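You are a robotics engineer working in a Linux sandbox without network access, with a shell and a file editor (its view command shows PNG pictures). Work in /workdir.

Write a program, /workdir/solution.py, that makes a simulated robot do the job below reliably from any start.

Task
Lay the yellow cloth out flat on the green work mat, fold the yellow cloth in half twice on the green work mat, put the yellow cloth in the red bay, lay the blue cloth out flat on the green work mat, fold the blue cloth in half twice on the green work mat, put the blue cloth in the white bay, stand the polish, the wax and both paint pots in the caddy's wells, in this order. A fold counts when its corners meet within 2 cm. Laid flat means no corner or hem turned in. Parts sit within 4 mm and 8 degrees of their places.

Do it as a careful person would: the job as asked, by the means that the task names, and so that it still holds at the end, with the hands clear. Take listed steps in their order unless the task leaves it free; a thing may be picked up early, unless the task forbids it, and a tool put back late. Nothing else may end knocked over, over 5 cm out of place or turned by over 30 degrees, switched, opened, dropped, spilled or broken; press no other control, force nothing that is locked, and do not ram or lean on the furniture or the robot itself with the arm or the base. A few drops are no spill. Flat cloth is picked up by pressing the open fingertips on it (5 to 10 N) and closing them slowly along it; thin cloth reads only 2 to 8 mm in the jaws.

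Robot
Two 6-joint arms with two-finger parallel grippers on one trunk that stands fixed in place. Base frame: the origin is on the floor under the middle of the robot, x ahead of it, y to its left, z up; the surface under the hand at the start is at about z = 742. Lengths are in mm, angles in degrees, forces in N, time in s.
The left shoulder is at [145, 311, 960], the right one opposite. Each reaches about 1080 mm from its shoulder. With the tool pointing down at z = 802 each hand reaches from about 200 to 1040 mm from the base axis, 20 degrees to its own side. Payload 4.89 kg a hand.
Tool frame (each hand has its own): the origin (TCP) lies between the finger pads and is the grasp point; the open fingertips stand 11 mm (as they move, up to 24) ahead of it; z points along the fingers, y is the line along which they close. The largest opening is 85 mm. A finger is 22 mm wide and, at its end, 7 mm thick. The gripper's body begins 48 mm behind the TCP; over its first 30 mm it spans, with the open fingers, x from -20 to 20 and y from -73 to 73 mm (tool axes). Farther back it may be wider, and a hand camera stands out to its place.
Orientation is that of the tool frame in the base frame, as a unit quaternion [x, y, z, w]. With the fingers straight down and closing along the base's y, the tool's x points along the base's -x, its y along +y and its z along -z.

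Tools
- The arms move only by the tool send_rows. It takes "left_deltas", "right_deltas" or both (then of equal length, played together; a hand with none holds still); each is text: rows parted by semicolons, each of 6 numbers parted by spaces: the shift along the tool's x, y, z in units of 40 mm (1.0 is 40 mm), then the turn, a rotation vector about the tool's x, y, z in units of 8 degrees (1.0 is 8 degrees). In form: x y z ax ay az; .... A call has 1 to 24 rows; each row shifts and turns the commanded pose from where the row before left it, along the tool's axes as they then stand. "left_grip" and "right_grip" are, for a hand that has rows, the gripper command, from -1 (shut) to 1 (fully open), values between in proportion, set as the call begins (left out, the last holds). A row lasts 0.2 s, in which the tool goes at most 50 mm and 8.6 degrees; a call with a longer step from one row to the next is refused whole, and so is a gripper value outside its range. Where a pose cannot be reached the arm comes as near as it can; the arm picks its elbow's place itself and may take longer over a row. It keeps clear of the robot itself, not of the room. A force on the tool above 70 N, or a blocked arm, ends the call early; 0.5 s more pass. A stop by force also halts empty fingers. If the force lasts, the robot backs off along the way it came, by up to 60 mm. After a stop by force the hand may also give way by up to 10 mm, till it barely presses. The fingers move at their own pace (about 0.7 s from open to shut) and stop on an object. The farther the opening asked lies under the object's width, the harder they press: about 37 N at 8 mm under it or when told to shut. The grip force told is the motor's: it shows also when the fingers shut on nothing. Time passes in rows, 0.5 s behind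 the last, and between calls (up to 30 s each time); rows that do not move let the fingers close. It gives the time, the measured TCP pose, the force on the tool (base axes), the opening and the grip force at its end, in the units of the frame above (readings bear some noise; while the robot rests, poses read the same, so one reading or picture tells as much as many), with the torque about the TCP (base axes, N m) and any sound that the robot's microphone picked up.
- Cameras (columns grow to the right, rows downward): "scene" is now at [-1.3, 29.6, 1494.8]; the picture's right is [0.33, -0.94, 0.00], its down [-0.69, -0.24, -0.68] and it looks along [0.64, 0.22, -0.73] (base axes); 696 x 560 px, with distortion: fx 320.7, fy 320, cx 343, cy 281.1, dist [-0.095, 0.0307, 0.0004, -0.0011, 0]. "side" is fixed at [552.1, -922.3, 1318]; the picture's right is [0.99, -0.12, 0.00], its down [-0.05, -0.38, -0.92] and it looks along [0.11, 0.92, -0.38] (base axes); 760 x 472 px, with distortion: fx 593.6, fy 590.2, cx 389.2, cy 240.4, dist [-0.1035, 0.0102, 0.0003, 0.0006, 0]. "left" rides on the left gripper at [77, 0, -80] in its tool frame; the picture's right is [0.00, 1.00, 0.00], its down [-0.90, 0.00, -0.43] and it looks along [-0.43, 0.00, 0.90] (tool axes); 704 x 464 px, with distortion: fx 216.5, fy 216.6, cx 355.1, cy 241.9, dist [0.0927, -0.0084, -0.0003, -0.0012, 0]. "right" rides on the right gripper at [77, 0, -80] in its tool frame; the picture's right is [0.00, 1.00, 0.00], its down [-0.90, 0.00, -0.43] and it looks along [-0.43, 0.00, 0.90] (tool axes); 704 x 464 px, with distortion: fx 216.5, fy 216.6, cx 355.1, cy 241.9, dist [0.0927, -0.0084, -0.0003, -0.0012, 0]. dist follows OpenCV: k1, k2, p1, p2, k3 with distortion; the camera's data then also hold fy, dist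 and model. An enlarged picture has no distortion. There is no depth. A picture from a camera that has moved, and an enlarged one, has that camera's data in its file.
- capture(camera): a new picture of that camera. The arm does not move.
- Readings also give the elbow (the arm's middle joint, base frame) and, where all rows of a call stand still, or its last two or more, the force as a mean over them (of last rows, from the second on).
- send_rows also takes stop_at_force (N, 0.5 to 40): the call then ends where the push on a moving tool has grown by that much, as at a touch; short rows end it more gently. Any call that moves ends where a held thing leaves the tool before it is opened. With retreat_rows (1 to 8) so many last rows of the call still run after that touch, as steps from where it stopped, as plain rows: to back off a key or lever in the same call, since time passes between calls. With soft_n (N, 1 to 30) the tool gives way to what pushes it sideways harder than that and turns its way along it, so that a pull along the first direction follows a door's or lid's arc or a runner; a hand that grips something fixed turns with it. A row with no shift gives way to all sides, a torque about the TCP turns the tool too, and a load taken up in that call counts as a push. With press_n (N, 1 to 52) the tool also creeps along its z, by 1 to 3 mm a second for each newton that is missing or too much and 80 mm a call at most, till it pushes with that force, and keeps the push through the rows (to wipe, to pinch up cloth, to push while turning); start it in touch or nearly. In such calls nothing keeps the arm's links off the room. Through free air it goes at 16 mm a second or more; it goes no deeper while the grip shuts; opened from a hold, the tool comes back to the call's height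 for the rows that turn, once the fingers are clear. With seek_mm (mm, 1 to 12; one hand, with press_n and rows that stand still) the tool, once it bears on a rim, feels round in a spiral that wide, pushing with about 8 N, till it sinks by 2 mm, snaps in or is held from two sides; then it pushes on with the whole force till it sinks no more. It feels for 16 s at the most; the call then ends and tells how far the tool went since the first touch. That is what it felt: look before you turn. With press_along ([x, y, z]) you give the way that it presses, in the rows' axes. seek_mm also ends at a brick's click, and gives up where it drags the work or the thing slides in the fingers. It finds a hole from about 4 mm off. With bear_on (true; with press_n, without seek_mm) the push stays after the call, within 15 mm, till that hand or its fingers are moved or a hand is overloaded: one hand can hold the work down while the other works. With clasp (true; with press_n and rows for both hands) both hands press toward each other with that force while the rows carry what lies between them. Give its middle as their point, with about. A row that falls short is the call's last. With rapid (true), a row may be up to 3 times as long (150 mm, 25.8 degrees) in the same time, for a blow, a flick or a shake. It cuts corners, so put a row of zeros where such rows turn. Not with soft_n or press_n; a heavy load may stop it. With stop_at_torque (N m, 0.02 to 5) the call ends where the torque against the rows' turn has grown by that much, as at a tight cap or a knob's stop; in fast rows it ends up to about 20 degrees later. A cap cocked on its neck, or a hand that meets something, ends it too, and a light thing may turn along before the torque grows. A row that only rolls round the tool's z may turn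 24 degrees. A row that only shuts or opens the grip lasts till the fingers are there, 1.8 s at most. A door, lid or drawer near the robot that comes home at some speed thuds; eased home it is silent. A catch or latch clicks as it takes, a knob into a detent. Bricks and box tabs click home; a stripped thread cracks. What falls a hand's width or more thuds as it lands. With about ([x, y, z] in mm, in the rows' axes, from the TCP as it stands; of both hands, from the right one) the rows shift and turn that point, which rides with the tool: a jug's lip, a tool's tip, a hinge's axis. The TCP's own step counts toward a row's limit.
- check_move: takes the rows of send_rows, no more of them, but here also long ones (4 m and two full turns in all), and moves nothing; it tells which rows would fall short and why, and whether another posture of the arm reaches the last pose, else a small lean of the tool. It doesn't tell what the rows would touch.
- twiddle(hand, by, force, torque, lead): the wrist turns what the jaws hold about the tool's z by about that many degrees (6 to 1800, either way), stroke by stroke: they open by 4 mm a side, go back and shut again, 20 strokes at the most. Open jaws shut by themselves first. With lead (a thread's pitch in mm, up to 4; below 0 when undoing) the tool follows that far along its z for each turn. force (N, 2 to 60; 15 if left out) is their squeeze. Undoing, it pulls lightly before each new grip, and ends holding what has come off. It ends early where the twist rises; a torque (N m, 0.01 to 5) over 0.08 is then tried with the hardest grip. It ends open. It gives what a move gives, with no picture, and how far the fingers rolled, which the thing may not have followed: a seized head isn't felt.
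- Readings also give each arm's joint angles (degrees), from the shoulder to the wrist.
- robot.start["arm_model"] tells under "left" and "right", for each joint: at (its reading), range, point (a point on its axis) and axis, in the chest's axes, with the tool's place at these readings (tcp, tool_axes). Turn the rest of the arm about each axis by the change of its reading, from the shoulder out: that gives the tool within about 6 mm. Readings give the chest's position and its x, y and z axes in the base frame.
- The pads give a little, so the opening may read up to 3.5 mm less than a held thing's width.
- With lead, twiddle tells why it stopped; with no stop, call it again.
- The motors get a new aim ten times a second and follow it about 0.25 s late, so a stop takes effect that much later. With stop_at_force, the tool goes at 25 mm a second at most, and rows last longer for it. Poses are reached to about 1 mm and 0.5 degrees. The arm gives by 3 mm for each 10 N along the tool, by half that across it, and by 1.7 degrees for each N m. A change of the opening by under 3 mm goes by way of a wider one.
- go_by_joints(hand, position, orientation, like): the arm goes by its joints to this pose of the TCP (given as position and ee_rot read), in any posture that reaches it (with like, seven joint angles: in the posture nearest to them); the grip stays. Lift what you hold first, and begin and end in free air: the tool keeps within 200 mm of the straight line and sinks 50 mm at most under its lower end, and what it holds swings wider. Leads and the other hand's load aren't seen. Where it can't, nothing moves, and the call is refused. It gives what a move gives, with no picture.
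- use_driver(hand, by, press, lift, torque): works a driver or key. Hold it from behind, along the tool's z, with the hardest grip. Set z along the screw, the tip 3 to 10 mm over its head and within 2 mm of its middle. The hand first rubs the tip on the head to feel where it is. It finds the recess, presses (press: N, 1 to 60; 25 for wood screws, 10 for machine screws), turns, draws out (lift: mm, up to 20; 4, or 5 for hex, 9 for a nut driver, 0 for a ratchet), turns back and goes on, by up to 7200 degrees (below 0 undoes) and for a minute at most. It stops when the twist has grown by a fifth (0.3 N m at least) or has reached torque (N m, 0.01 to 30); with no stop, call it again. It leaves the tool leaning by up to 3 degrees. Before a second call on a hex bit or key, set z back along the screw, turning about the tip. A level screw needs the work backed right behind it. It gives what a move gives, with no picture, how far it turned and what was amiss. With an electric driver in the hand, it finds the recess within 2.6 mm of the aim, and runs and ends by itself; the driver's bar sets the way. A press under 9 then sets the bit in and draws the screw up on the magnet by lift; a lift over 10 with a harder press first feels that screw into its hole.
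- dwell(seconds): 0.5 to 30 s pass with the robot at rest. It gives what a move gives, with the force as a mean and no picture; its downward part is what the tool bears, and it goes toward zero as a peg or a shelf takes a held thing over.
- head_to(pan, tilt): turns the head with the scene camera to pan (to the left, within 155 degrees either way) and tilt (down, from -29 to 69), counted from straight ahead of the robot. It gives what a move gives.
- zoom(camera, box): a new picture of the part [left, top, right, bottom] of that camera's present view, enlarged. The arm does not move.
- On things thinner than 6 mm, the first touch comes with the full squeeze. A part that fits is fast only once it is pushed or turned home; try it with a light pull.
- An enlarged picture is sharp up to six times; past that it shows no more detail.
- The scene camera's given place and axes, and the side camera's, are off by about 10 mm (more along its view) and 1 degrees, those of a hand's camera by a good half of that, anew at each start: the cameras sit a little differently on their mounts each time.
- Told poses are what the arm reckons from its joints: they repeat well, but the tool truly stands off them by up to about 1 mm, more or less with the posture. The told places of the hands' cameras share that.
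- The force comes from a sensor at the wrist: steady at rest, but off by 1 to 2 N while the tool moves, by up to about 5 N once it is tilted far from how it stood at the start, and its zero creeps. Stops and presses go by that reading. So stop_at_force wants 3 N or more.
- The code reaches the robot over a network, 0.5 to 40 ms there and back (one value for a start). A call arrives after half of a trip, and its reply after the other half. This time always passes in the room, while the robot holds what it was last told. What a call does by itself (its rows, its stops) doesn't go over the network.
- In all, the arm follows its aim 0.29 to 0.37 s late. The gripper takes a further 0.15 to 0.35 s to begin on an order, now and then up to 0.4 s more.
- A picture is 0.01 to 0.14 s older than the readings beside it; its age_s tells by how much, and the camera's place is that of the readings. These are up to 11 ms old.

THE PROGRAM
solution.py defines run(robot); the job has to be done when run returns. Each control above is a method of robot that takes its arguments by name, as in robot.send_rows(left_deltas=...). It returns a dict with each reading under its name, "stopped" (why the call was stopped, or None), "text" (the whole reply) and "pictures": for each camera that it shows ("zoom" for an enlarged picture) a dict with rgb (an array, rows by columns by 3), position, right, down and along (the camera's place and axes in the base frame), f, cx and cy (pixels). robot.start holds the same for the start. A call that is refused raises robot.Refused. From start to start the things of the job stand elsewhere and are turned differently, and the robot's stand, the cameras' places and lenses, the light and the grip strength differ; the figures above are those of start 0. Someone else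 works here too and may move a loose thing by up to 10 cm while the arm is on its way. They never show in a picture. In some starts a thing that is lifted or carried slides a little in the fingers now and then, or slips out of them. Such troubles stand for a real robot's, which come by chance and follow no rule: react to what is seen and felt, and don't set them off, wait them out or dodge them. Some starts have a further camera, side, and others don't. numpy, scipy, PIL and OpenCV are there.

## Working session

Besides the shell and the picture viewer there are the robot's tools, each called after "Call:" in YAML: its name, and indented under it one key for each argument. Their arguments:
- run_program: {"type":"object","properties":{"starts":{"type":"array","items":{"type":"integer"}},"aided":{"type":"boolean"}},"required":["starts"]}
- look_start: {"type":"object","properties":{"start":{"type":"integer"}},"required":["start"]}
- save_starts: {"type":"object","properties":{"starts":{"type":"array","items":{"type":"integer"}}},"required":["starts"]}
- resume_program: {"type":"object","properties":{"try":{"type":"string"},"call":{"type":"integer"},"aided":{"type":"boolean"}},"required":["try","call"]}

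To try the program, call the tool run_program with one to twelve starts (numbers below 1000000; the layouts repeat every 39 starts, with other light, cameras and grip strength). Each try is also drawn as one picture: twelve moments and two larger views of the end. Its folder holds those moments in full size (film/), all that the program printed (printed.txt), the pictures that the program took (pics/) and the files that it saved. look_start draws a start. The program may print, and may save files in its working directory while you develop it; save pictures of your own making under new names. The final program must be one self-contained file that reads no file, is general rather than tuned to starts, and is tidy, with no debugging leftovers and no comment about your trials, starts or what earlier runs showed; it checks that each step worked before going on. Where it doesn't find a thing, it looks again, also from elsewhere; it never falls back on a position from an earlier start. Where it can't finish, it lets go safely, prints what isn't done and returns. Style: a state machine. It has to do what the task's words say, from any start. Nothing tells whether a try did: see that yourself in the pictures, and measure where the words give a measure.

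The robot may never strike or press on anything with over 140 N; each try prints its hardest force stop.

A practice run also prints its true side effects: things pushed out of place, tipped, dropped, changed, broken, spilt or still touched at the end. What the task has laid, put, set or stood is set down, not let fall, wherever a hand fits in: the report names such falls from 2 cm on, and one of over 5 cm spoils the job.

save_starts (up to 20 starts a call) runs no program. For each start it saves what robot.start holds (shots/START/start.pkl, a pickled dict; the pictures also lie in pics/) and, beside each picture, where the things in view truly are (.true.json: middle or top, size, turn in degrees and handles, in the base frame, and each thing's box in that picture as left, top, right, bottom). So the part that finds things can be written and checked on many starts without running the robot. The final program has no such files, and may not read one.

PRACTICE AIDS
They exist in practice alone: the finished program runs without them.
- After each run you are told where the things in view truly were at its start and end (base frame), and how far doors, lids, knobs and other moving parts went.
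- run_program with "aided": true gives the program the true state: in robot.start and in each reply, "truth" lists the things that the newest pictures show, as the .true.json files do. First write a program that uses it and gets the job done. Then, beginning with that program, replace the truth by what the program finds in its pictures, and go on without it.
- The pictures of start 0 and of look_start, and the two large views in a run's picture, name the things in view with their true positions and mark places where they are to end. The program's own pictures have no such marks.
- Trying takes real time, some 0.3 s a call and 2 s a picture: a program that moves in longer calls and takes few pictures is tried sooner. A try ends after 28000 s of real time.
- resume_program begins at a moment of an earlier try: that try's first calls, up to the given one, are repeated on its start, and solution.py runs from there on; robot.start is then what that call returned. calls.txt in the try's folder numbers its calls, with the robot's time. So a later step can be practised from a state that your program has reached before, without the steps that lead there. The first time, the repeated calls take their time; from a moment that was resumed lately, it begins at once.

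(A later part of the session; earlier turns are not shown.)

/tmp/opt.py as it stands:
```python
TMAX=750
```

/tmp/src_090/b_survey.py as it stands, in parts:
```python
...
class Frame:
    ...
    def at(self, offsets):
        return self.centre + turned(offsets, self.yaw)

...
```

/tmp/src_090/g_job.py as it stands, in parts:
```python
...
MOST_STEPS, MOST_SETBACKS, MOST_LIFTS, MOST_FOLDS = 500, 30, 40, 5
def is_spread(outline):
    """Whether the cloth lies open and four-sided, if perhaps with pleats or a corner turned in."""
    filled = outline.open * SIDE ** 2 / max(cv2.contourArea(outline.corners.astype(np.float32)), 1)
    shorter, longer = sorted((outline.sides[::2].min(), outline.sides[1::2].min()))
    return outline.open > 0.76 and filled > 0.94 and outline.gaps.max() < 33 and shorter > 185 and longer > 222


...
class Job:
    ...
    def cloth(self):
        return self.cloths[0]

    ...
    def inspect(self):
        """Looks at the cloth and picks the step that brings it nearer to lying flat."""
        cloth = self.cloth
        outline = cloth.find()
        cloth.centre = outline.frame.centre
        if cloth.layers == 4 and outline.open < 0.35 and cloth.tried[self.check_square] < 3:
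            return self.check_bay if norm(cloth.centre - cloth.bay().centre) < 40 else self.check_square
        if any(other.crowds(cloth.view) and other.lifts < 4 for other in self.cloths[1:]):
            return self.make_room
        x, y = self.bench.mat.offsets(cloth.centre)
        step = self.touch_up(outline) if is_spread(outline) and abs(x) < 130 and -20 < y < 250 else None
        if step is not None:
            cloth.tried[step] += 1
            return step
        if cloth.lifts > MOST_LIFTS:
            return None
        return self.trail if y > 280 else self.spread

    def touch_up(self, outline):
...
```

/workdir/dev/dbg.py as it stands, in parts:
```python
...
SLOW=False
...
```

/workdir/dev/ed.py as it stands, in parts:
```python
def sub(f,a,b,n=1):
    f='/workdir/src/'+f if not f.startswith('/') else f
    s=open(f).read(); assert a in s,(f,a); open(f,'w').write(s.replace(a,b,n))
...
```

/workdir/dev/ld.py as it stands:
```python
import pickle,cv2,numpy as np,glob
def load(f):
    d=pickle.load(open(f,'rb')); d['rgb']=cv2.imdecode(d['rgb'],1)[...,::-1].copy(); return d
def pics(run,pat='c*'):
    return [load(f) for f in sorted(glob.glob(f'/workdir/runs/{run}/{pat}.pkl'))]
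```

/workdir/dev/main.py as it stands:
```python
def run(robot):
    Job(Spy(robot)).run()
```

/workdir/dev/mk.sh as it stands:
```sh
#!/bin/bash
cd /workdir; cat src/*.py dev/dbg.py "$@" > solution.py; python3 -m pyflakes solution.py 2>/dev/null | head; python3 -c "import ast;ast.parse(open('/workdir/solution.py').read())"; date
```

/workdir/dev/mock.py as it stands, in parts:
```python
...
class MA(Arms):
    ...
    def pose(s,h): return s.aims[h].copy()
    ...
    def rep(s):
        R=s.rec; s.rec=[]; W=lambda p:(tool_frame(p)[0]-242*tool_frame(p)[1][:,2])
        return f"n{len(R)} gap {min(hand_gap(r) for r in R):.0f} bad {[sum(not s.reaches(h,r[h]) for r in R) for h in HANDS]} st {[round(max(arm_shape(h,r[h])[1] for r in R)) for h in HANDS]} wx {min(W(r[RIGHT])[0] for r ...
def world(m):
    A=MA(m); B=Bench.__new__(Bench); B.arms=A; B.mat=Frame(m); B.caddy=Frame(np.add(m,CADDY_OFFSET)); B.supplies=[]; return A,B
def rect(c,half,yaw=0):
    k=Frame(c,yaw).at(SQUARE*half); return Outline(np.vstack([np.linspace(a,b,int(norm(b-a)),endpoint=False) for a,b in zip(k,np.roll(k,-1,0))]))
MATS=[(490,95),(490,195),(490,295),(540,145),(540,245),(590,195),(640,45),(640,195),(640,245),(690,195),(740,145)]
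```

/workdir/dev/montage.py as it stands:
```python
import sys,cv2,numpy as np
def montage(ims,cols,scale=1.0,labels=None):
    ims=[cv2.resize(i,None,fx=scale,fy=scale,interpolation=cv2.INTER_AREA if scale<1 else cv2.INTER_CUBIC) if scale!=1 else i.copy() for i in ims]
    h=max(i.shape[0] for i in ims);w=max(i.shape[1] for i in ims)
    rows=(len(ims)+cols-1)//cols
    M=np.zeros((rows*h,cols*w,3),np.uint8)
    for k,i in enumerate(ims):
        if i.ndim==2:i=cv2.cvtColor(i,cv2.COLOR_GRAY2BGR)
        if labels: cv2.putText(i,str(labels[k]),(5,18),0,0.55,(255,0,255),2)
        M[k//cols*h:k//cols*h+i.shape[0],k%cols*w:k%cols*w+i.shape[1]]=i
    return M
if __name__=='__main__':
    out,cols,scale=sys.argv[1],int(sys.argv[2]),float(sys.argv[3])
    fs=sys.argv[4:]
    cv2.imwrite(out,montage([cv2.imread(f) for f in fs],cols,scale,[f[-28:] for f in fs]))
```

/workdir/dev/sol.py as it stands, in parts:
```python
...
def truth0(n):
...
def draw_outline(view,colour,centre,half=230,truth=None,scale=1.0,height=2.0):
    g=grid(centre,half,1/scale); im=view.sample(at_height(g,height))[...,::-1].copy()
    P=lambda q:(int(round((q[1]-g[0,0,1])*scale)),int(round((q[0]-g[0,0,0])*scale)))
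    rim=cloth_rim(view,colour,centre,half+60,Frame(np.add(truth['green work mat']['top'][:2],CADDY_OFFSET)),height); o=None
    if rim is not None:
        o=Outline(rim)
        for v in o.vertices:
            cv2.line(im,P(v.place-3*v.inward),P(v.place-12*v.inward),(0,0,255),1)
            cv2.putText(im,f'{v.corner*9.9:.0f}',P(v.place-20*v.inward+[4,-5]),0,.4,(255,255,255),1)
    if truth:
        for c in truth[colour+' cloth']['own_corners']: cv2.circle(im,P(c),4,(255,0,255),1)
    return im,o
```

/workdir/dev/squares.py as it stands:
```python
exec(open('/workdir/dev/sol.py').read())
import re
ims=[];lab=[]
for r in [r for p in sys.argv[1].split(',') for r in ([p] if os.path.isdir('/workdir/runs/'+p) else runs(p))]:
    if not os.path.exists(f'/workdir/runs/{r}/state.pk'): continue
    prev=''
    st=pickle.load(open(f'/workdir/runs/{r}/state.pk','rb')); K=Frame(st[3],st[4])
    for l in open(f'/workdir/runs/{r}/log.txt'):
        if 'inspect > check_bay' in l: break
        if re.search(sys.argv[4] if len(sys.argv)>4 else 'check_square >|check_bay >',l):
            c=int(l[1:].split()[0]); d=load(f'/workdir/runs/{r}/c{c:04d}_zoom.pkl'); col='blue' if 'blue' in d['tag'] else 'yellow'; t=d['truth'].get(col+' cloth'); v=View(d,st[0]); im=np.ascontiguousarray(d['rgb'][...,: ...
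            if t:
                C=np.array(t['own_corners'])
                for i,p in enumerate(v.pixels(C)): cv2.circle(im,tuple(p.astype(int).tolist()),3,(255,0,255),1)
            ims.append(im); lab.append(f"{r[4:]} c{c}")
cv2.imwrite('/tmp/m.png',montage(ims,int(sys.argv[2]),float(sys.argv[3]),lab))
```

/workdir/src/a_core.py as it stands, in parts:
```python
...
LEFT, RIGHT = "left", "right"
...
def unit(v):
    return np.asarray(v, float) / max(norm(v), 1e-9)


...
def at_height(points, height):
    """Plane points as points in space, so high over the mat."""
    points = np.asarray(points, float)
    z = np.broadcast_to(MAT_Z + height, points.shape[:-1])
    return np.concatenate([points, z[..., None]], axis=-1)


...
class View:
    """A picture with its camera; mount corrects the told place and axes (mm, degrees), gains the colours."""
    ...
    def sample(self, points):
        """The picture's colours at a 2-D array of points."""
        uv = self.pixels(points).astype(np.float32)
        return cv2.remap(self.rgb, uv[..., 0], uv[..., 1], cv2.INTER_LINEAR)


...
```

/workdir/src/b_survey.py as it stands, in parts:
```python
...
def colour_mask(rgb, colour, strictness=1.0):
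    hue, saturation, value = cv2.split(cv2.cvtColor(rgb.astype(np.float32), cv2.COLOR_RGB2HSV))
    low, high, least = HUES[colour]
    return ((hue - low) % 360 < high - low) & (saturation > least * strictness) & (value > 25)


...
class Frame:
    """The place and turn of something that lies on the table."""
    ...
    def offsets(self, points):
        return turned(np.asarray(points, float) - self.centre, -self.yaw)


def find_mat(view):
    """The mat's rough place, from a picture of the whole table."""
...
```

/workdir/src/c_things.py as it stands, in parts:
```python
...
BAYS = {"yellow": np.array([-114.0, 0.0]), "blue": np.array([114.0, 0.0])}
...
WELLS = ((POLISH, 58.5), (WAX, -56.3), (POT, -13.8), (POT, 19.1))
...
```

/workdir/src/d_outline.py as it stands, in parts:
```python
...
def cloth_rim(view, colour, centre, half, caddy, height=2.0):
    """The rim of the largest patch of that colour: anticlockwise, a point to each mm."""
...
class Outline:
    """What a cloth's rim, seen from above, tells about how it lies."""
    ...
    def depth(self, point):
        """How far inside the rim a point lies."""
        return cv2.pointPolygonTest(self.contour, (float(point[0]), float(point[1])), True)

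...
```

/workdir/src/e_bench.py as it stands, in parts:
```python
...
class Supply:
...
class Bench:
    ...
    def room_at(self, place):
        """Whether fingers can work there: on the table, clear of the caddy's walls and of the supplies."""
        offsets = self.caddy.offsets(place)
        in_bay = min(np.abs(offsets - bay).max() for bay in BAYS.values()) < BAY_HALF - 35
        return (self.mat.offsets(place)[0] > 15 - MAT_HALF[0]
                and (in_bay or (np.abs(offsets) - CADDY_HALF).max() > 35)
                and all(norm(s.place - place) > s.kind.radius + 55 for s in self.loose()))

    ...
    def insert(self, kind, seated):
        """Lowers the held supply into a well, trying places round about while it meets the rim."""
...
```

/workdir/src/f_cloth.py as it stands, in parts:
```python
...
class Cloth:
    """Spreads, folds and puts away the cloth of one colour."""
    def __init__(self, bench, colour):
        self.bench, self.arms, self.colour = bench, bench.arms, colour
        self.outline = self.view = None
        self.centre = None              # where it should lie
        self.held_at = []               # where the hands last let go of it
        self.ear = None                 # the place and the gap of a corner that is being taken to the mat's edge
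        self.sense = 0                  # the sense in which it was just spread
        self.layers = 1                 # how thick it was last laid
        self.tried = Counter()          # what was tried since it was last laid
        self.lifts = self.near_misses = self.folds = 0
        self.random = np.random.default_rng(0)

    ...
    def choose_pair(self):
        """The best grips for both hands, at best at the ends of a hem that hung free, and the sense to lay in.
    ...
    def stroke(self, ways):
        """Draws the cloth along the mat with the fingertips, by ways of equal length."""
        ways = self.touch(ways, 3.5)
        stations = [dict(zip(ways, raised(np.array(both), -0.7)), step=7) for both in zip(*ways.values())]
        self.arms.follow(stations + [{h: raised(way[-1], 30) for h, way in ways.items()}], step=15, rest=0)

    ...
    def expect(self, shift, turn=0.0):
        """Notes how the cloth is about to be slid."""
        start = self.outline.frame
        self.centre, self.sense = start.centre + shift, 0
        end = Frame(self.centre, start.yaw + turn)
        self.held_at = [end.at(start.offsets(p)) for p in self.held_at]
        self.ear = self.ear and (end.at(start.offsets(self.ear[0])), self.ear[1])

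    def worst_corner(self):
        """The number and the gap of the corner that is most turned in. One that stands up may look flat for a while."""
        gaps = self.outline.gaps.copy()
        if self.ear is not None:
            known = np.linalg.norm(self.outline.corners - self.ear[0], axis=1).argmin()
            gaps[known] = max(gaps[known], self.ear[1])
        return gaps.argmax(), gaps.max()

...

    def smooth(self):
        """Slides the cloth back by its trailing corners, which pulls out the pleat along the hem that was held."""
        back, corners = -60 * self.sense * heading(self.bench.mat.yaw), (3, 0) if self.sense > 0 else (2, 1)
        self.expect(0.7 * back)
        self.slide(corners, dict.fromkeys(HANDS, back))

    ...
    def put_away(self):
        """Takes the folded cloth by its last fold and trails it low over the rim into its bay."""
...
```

```bash
cd /workdir; cat > /tmp/cp.py <<'E'
exec(open('/workdir/dev/mock.py').read())
r=sys.argv[1]; col=sys.argv[2]
mount,mc,my,cc,cy,pl=pickle.load(open(f'/workdir/runs/{r}/state.pk','rb'))
A,B=world(mc); B.caddy=Frame(cc,cy); B.supplies=[Supply(k,y) for k,y in WELLS]
for s,p in zip(B.supplies,pl): s.place=p
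ims=[]
for c in sys.argv[3:]:
    d=load(f'/workdir/runs/{r}/c{int(c):04d}_zoom.pkl'); v=View(d,mount); T=np.array(d['truth'][col+' cloth']['own_corners'])[:,:2]; cen=T.mean(0)
    C=Cloth(B,col); C.outline=Outline(cloth_rim(v,col,cen,300,B.caddy))
    print(c,'true',B.mat.offsets(T).round().tolist())
    for x in C.outline.vertices: print('  ',B.mat.offsets(x.place).round(),round(x.angle),round(x.corner,2),B.room_at(x.place+27*x.inward))
    ch=C.choose_pair(); print('  ',ch and ([B.mat.offsets(p[:2]).round() for p in ch[0].values()],ch[1]))
    im,o=draw_outline(v,col,cen,230,d['truth']); ims.append(im)
cv2.imwrite('/tmp/m.png',montage(ims,5,.9))
E
python3 /tmp/cp.py 086_start73 blue 291 308 327 344 361
```

```text
291 true [[-126.0, 214.0], [-36.0, -6.0], [14.0, -104.0], [90.0, 130.0]]
   [-106.  -66.] 124 0.0 True
   [  17. -107.] 80 1.0 False
   [ 89. 130.] 104 0.76 True
   [-125.  216.] 63 0.8 True
   [-136.  181.] 161 0.0 True
   ([array([-109.,  181.]), array([-83., -52.])], np.float64(-1.0))
308 true [[-32.0, 127.0], [85.0, -49.0], [53.0, 4.0], [158.0, 217.0]]
   [ 11. -30.] 102 0.45 True
   [116. -57.] 145 0.0 True
   [138. -51.] 136 0.0 True
   [148. -35.] 133 0.0 True
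   [170. 182.] 156 0.0 True
   [158. 216.] 100 1.0 True
   [139. 217.] 128 0.0 True
   [-31. 127.] 90 0.97 True
   ([array([136., 201.]), array([121., -34.])], np.float64(1.0))
327 true [[-107.0, 209.0], [-34.0, -9.0], [-12.0, -104.0], [94.0, 122.0]]
   [-122.  -35.] 163 0.0 True
   [-115.  -57.] 149 0.0 True
   [-99. -72.] 161 0.0 True
   [  -8. -108.] 96 0.27 False
   [ 94. 122.] 97 1.0 True
   [-106.  210.] 53 0.58 True
   [-123.  181.] 163 0.0 True
   ([array([ 67., 118.]), array([-91., -46.])], np.float64(1.0))
344 true [[-58.0, 145.0], [11.0, -95.0], [46.0, -11.0], [172.0, 194.0]]
   [ 13. -94.] 89 1.0 False
   [106. -69.] 172 0.0 True
   [133. -68.] 84 1.0 True
   [176. 157.] 154 0.0 True
   [172. 192.] 87 1.0 True
   [-56. 144.] 96 1.0 True
   ([array([148., 182.]), array([116., -47.])], np.float64(1.0))
361 true [[-52.0, 139.0], [39.0, -80.0], [44.0, -5.0], [154.0, 210.0]]
   [ 39. -80.] 109 0.69 True
   [136. -57.] 113 0.26 True
   [154. 214.] 73 1.0 True
   [-51. 138.] 91 1.0 True
   ([array([-25., 131.]), array([ 53., -57.])], np.float64(-1.0))
```

View /tmp/m.png

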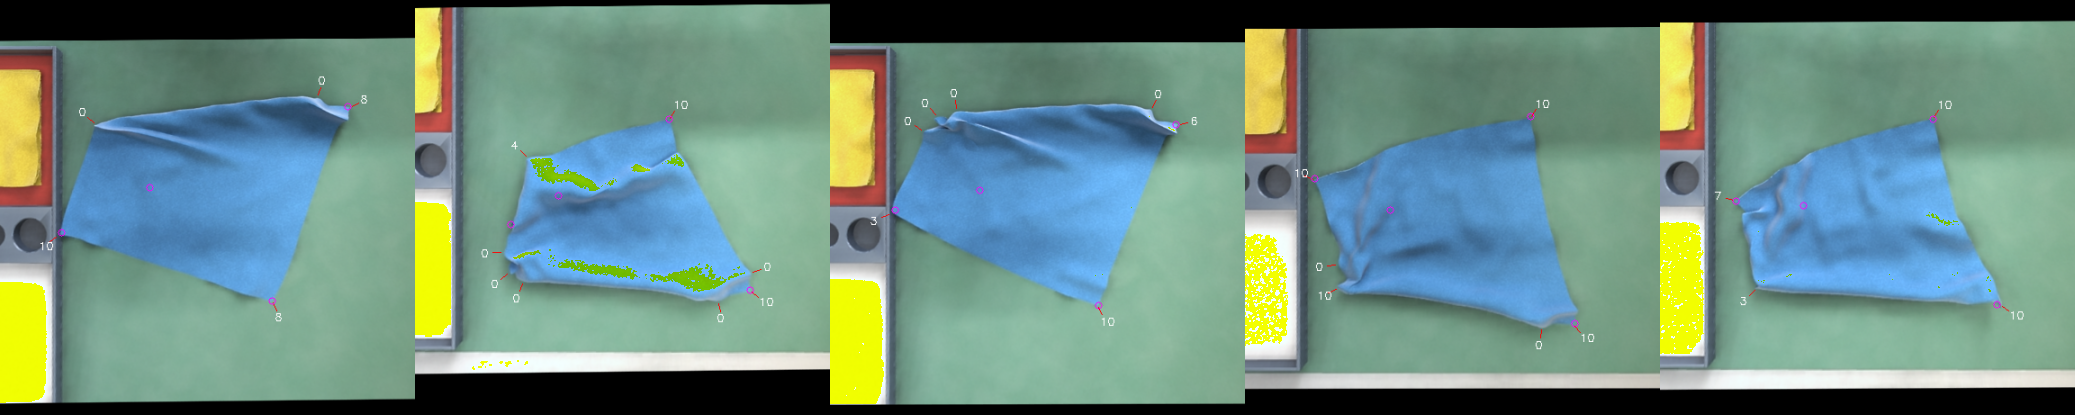

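```bash
cd /workdir; cat > /tmp/e.py <<'E'
import sys; sys.path.insert(0,'/workdir/dev')
from ed import *
sub('/workdir/dev/sol.py','im=view.sample(at_height(g,height))[...,::-1].copy()','im=np.clip(view.sample(at_height(g,height))[...,::-1],0,255).astype(np.uint8).copy()')
sub('f_cloth.py','''    def worst_corner(self):''','''    def hemmed_in(self):
        """A likely corner at which the fingers have no room, if there is one."""
        return next((v.place for v in self.outline.vertices
                     if v.angle < 112 and not self.bench.room_at(v.place + 20 * v.inward)), None)

    def draw_clear(self):
        """Slides the cloth by its opposite side, away from what hems a corner in."""
        corner, room_at = self.hemmed_in(), self.bench.room_at
        shift = 65 * unit(self.outline.frame.centre - corner)
        for place in corner + np.outer(np.linspace(4, 1, 20), shift):
            if self.outline.depth(place) > 20 and room_at(place) and room_at(place + shift):
                self.expect(shift)
                self.stroke({LEFT: [pose(place, 0), pose(place + shift, 0)]})
                return

    def worst_corner(self):''')
sub('f_cloth.py','self.lifts = self.near_misses = self.folds = 0','self.lifts = self.misses = self.near_misses = self.folds = 0')
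sub('g_job.py','''        if step is not None:
            cloth.tried[step] += 1
            return step
        if cloth.lifts > MOST_LIFTS:
            return None
        return self.trail if y > 280 else self.spread
''','''        if step is None and outline.open > 0.5 and cloth.hemmed_in() is not None and not cloth.tried[self.draw_clear]:
            step = self.draw_clear
        if step is not None:
            cloth.tried[step] += 1
            return step
        if cloth.lifts > MOST_LIFTS:
            return None
        cloth.misses = 0 if is_spread(outline) else cloth.misses + 1
        return self.trail if y > 280 or cloth.misses % 7 == 6 else self.spread
''')
sub('g_job.py','''    def smooth(self):''','''    def draw_clear(self):
        self.cloth.draw_clear()
        return self.inspect

    def smooth(self):''')
E
python3 /tmp/e.py; grep -n "sample(" dev/story.py dev/squares.py dev/tagged.py dev/strips.py; cat > /tmp/t5.py <<'E'
exec(open('/workdir/dev/mock.py').read()); SLOW=False
MA.force=lambda s,h: np.array([0,0,np.clip(6*(2.5-s.aims[h][2]),0,11)])
for m in MATS:
    out=[]
    for col in BAYS:
      for yaw in (-5,0,5):
        A,B=world(m); C=Cloth(B,col)
        C.outline=rect(B.caddy.at([max(78,624-B.caddy.centre[0])-63,250]),64,yaw)
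        try: C.put_away(); out.append(A.rep().split(' ',1)[1])
        except Setback as e: out.append('FAIL')
    print(m,out[0],out[2],'|',out[3],out[5])
E
python3 /tmp/t5.py
```

```text
dev/story.py:15:        g=grid((rim.max(0)+rim.min(0))/2,H,1/scale); im=v.sample(at_height(g,2))[...,::-1].copy()
(490, 95) gap -38 bad [0, 0] st [492, 487] wx 310 gap -38 bad [0, 0] st [491, 513] wx 310 | gap -38 bad [0, 0] st [492, 613] wx 448 gap -38 bad [0, 0] st [491, 610] wx 450
(490, 195) gap -38 bad [0, 0] st [463, 558] wx 310 gap -38 bad [0, 0] st [462, 580] wx 310 | gap -38 bad [0, 0] st [463, 661] wx 448 gap -38 bad [0, 0] st [462, 659] wx 450
(490, 295) gap -38 bad [0, 0] st [450, 635] wx 310 gap -38 bad [0, 0] st [449, 654] wx 310 | gap -38 bad [0, 0] st [450, 720] wx 448 gap -38 bad [0, 0] st [449, 718] wx 450
(540, 145) gap -38 bad [0, 0] st [509, 527] wx 319 gap -38 bad [0, 0] st [508, 551] wx 319 | gap -38 bad [0, 0] st [509, 726] wx 448 gap -38 bad [0, 0] st [508, 723] wx 450
(540, 245) gap -38 bad [0, 0] st [489, 600] wx 319 gap -38 bad [0, 0] st [488, 621] wx 319 | gap -38 bad [0, 0] st [489, 776] wx 448 gap -38 bad [0, 0] st [488, 775] wx 450
(590, 195) gap -38 bad [0, 0] st [535, 599] wx 360 gap -38 bad [0, 0] st [535, 624] wx 358 | gap -38 bad [0, 0] st [535, 793] wx 451 gap -38 bad [0, 0] st [535, 790] wx 454
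(640, 45) gap -38 bad [0, 0] st [618, 549] wx 410 gap -38 bad [0, 0] st [618, 582] wx 408 | gap -38 bad [0, 0] st [618, 780] wx 455 gap -38 bad [0, 0] st [618, 776] wx 457
(640, 195) gap -38 bad [0, 0] st [575, 638] wx 410 gap -38 bad [0, 0] st [575, 664] wx 408 | gap -38 bad [0, 0] st [575, 805] wx 455 gap -38 bad [0, 0] st [575, 801] wx 457
(640, 245) gap -38 bad [0, 0] st [568, 672] wx 410 gap -38 bad [0, 0] st [567, 695] wx 408 | gap -38 bad [0, 0] st [568, 805] wx 455 gap -38 bad [0, 0] st [567, 799] wx 457
(690, 195) gap -38 bad [0, 0] st [617, 678] wx 458 gap -38 bad [0, 0] st [616, 705] wx 458 | gap -38 bad [0, 0] st [617, 805] wx 458 gap -38 bad [0, 0] st [616, 799] wx 460
(740, 145) gap -38 bad [0, 0] st [670, 690] wx 461 gap -38 bad [0, 0] st [669, 720] wx 464 | gap -38 bad [0, 0] st [670, 802] wx 461 gap -38 bad [0, 0] st [669, 803] wx 464
```

```bash
cd /workdir; sed -i 's/im=v.sample(at_height(g,2))\[...,::-1\].copy()/im=np.clip(v.sample(at_height(g,2))[...,::-1],0,255).astype(np.uint8).copy()/' dev/story.py; cat > /tmp/cast3.py <<'E'
exec(open('/workdir/dev/sol.py').read())
for n in range(1000,1039):
    S=pickle.load(open(f'/workdir/shots/{n}/start.pkl','rb')); T=truth0(n); m=np.array(T['green work mat']['top'][:2])
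    v=View(S['pictures']['left']); mk=cv2.erode(colour_mask(v.rgb,'green').astype(np.uint8),np.ones((7,7)))>0
    g=v.rgb[...,1]; grain=(g-cv2.GaussianBlur(g,(0,0),1.5))[mk].std(); lap=np.percentile(np.abs(cv2.Sobel(g,-1,1,0)),99.8)
    f=find_mat(View(S['pictures']['scene']))
    print(n,n%39,m.astype(int),(v.gains*100).round(),round(np.median(g[mk])),round(grain,1),round(lap),None if f is None else (f.centre-m).round())
E
python3 /tmp/cast3.py
```

```text
1000 25 [490  95] [ 95. 100. 103.] 157 1.5 421 [0. 9.]
1001 26 [490 295] [ 98. 100. 101.] 146 1.1 297 [-5.  7.]
1002 27 [490 195] [103. 100.  93.] 153 1.2 451 [9. 5.]
1003 28 [490 195] [100. 100. 103.] 159 1.2 336 [ 21. -12.]
1004 29 [490 295] [ 99. 100. 108.] 127 0.9 329 [-10.  31.]
1005 30 [490 295] [105. 100. 100.] 139 0.8 331 [ -5. -10.]
1006 31 [540 195] [ 96. 100. 101.] 169 1.4 366 [-8. 17.]
1007 32 [490 295] [108. 100.  99.] 165 1.0 430 [19. -4.]
1008 33 [640 245] [ 99. 100. 103.] 161 0.9 329 [ 8. 35.]
1009 34 [540 245] [102. 100.  95.] 155 1.1 325 [5. 8.]
1010 35 [540 145] [100. 100. 101.] 168 1.0 346 [-22.  -7.]
1011 36 [540 145] [ 97. 100. 102.] 161 1.3 407 [-20.  20.]
1012 37 [740 145] [100. 100. 102.] 140 1.5 282 [11.  4.]
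1013 38 [540 145] [ 96. 100. 106.] 164 1.9 311 [-14.  -2.]
1014 0 [690 195] [ 95. 100. 104.] 180 2.3 366 [14. -5.]
1015 1 [540 145] [ 98. 100. 100.] 169 1.5 437 [-5. 25.]
1016 2 [540 145] [100. 100. 101.] 151 2.2 332 [-11.   0.]
1017 3 [640 245] [101. 100. 101.] 161 1.5 372 [-15.   0.]
1018 4 [540 195] [101. 100.  98.] 152 1.9 360 [-15.  11.]
1019 5 [540 245] [ 97. 100. 103.] 168 2.2 366 [ 5. -1.]
1020 6 [540 145] [ 99. 100. 103.] 168 1.3 332 [5. 0.]
1021 7 [490  95] [102. 100.  96.] 177 2.2 345 [-5.  0.]
1022 8 [490 295] [ 98. 100. 104.] 170 1.6 388 [ -3. -13.]
1023 9 [640  45] [101. 100. 100.] 172 2.1 265 [ 1. 12.]
1024 10 [590 195] [101. 100.  99.] 149 0.9 269 [30.  8.]
1025 11 [590 195] [ 99. 100.  97.] 132 1.0 363 [25. -5.]
1026 12 [490 295] [105. 100.  99.] 136 1.6 293 [  4. -17.]
1027 13 [590 195] [ 95. 100.  98.] 162 1.1 397 [ 2. 17.]
1028 14 [490 295] [103. 100. 102.] 132 1.4 391 [13. -9.]
1029 15 [540 145] [106. 100.  99.] 148 1.1 391 [13. -2.]
1030 16 [490  95] [101. 100. 103.] 133 2.1 351 [-5. 22.]
1031 17 [490 195] [ 98. 100. 105.] 139 1.6 329 [19.  9.]
1032 18 [490 295] [ 99. 100. 102.] 133 1.2 330 [-15.   9.]
1033 19 [590 195] [104. 100. 100.] 140 1.2 321 [30. 18.]
1034 20 [590 195] [ 99. 100. 100.] 151 1.6 380 [12. -9.]
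1035 21 [690 195] [ 96. 100. 102.] 164 1.2 433 [ 1. -1.]
1036 22 [640 195] [ 99. 100.  97.] 158 1.2 361 [ -5. -10.]
1037 23 [490  95] [ 98. 100. 103.] 159 1.0 384 [ -6. -13.]
1038 24 [490  95] [103. 100. 105.] 133 0.8 263 [-24.   2.]
```

```bash
cd /workdir; echo "TMAX=950" > /tmp/opt.py; dev/mk.sh dev/main.py /tmp/opt.py; python3 /tmp/t3.py | head -3 | cut -c1-200
```

```text
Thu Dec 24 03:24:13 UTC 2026
(490, 95) b0 13  | b1 30  | b2 65  | b3 44  | to 88  | h+ 66  | h- 66  | st 118  | st 168  | f1 56  | pa -39 
(490, 195) b0 16  | b1 14  | b2 46  | b3 24  | to 77  | h+ 46  | h- 46  | st 104  | st 169  | f1 56  | pa -39 
(490, 295) b0 25  | b1 72  | b2 57  | b3 23  | to 58  | h+ 27  | h- 27  | st 92  | st 168  | f1 56  | pa -39 
```

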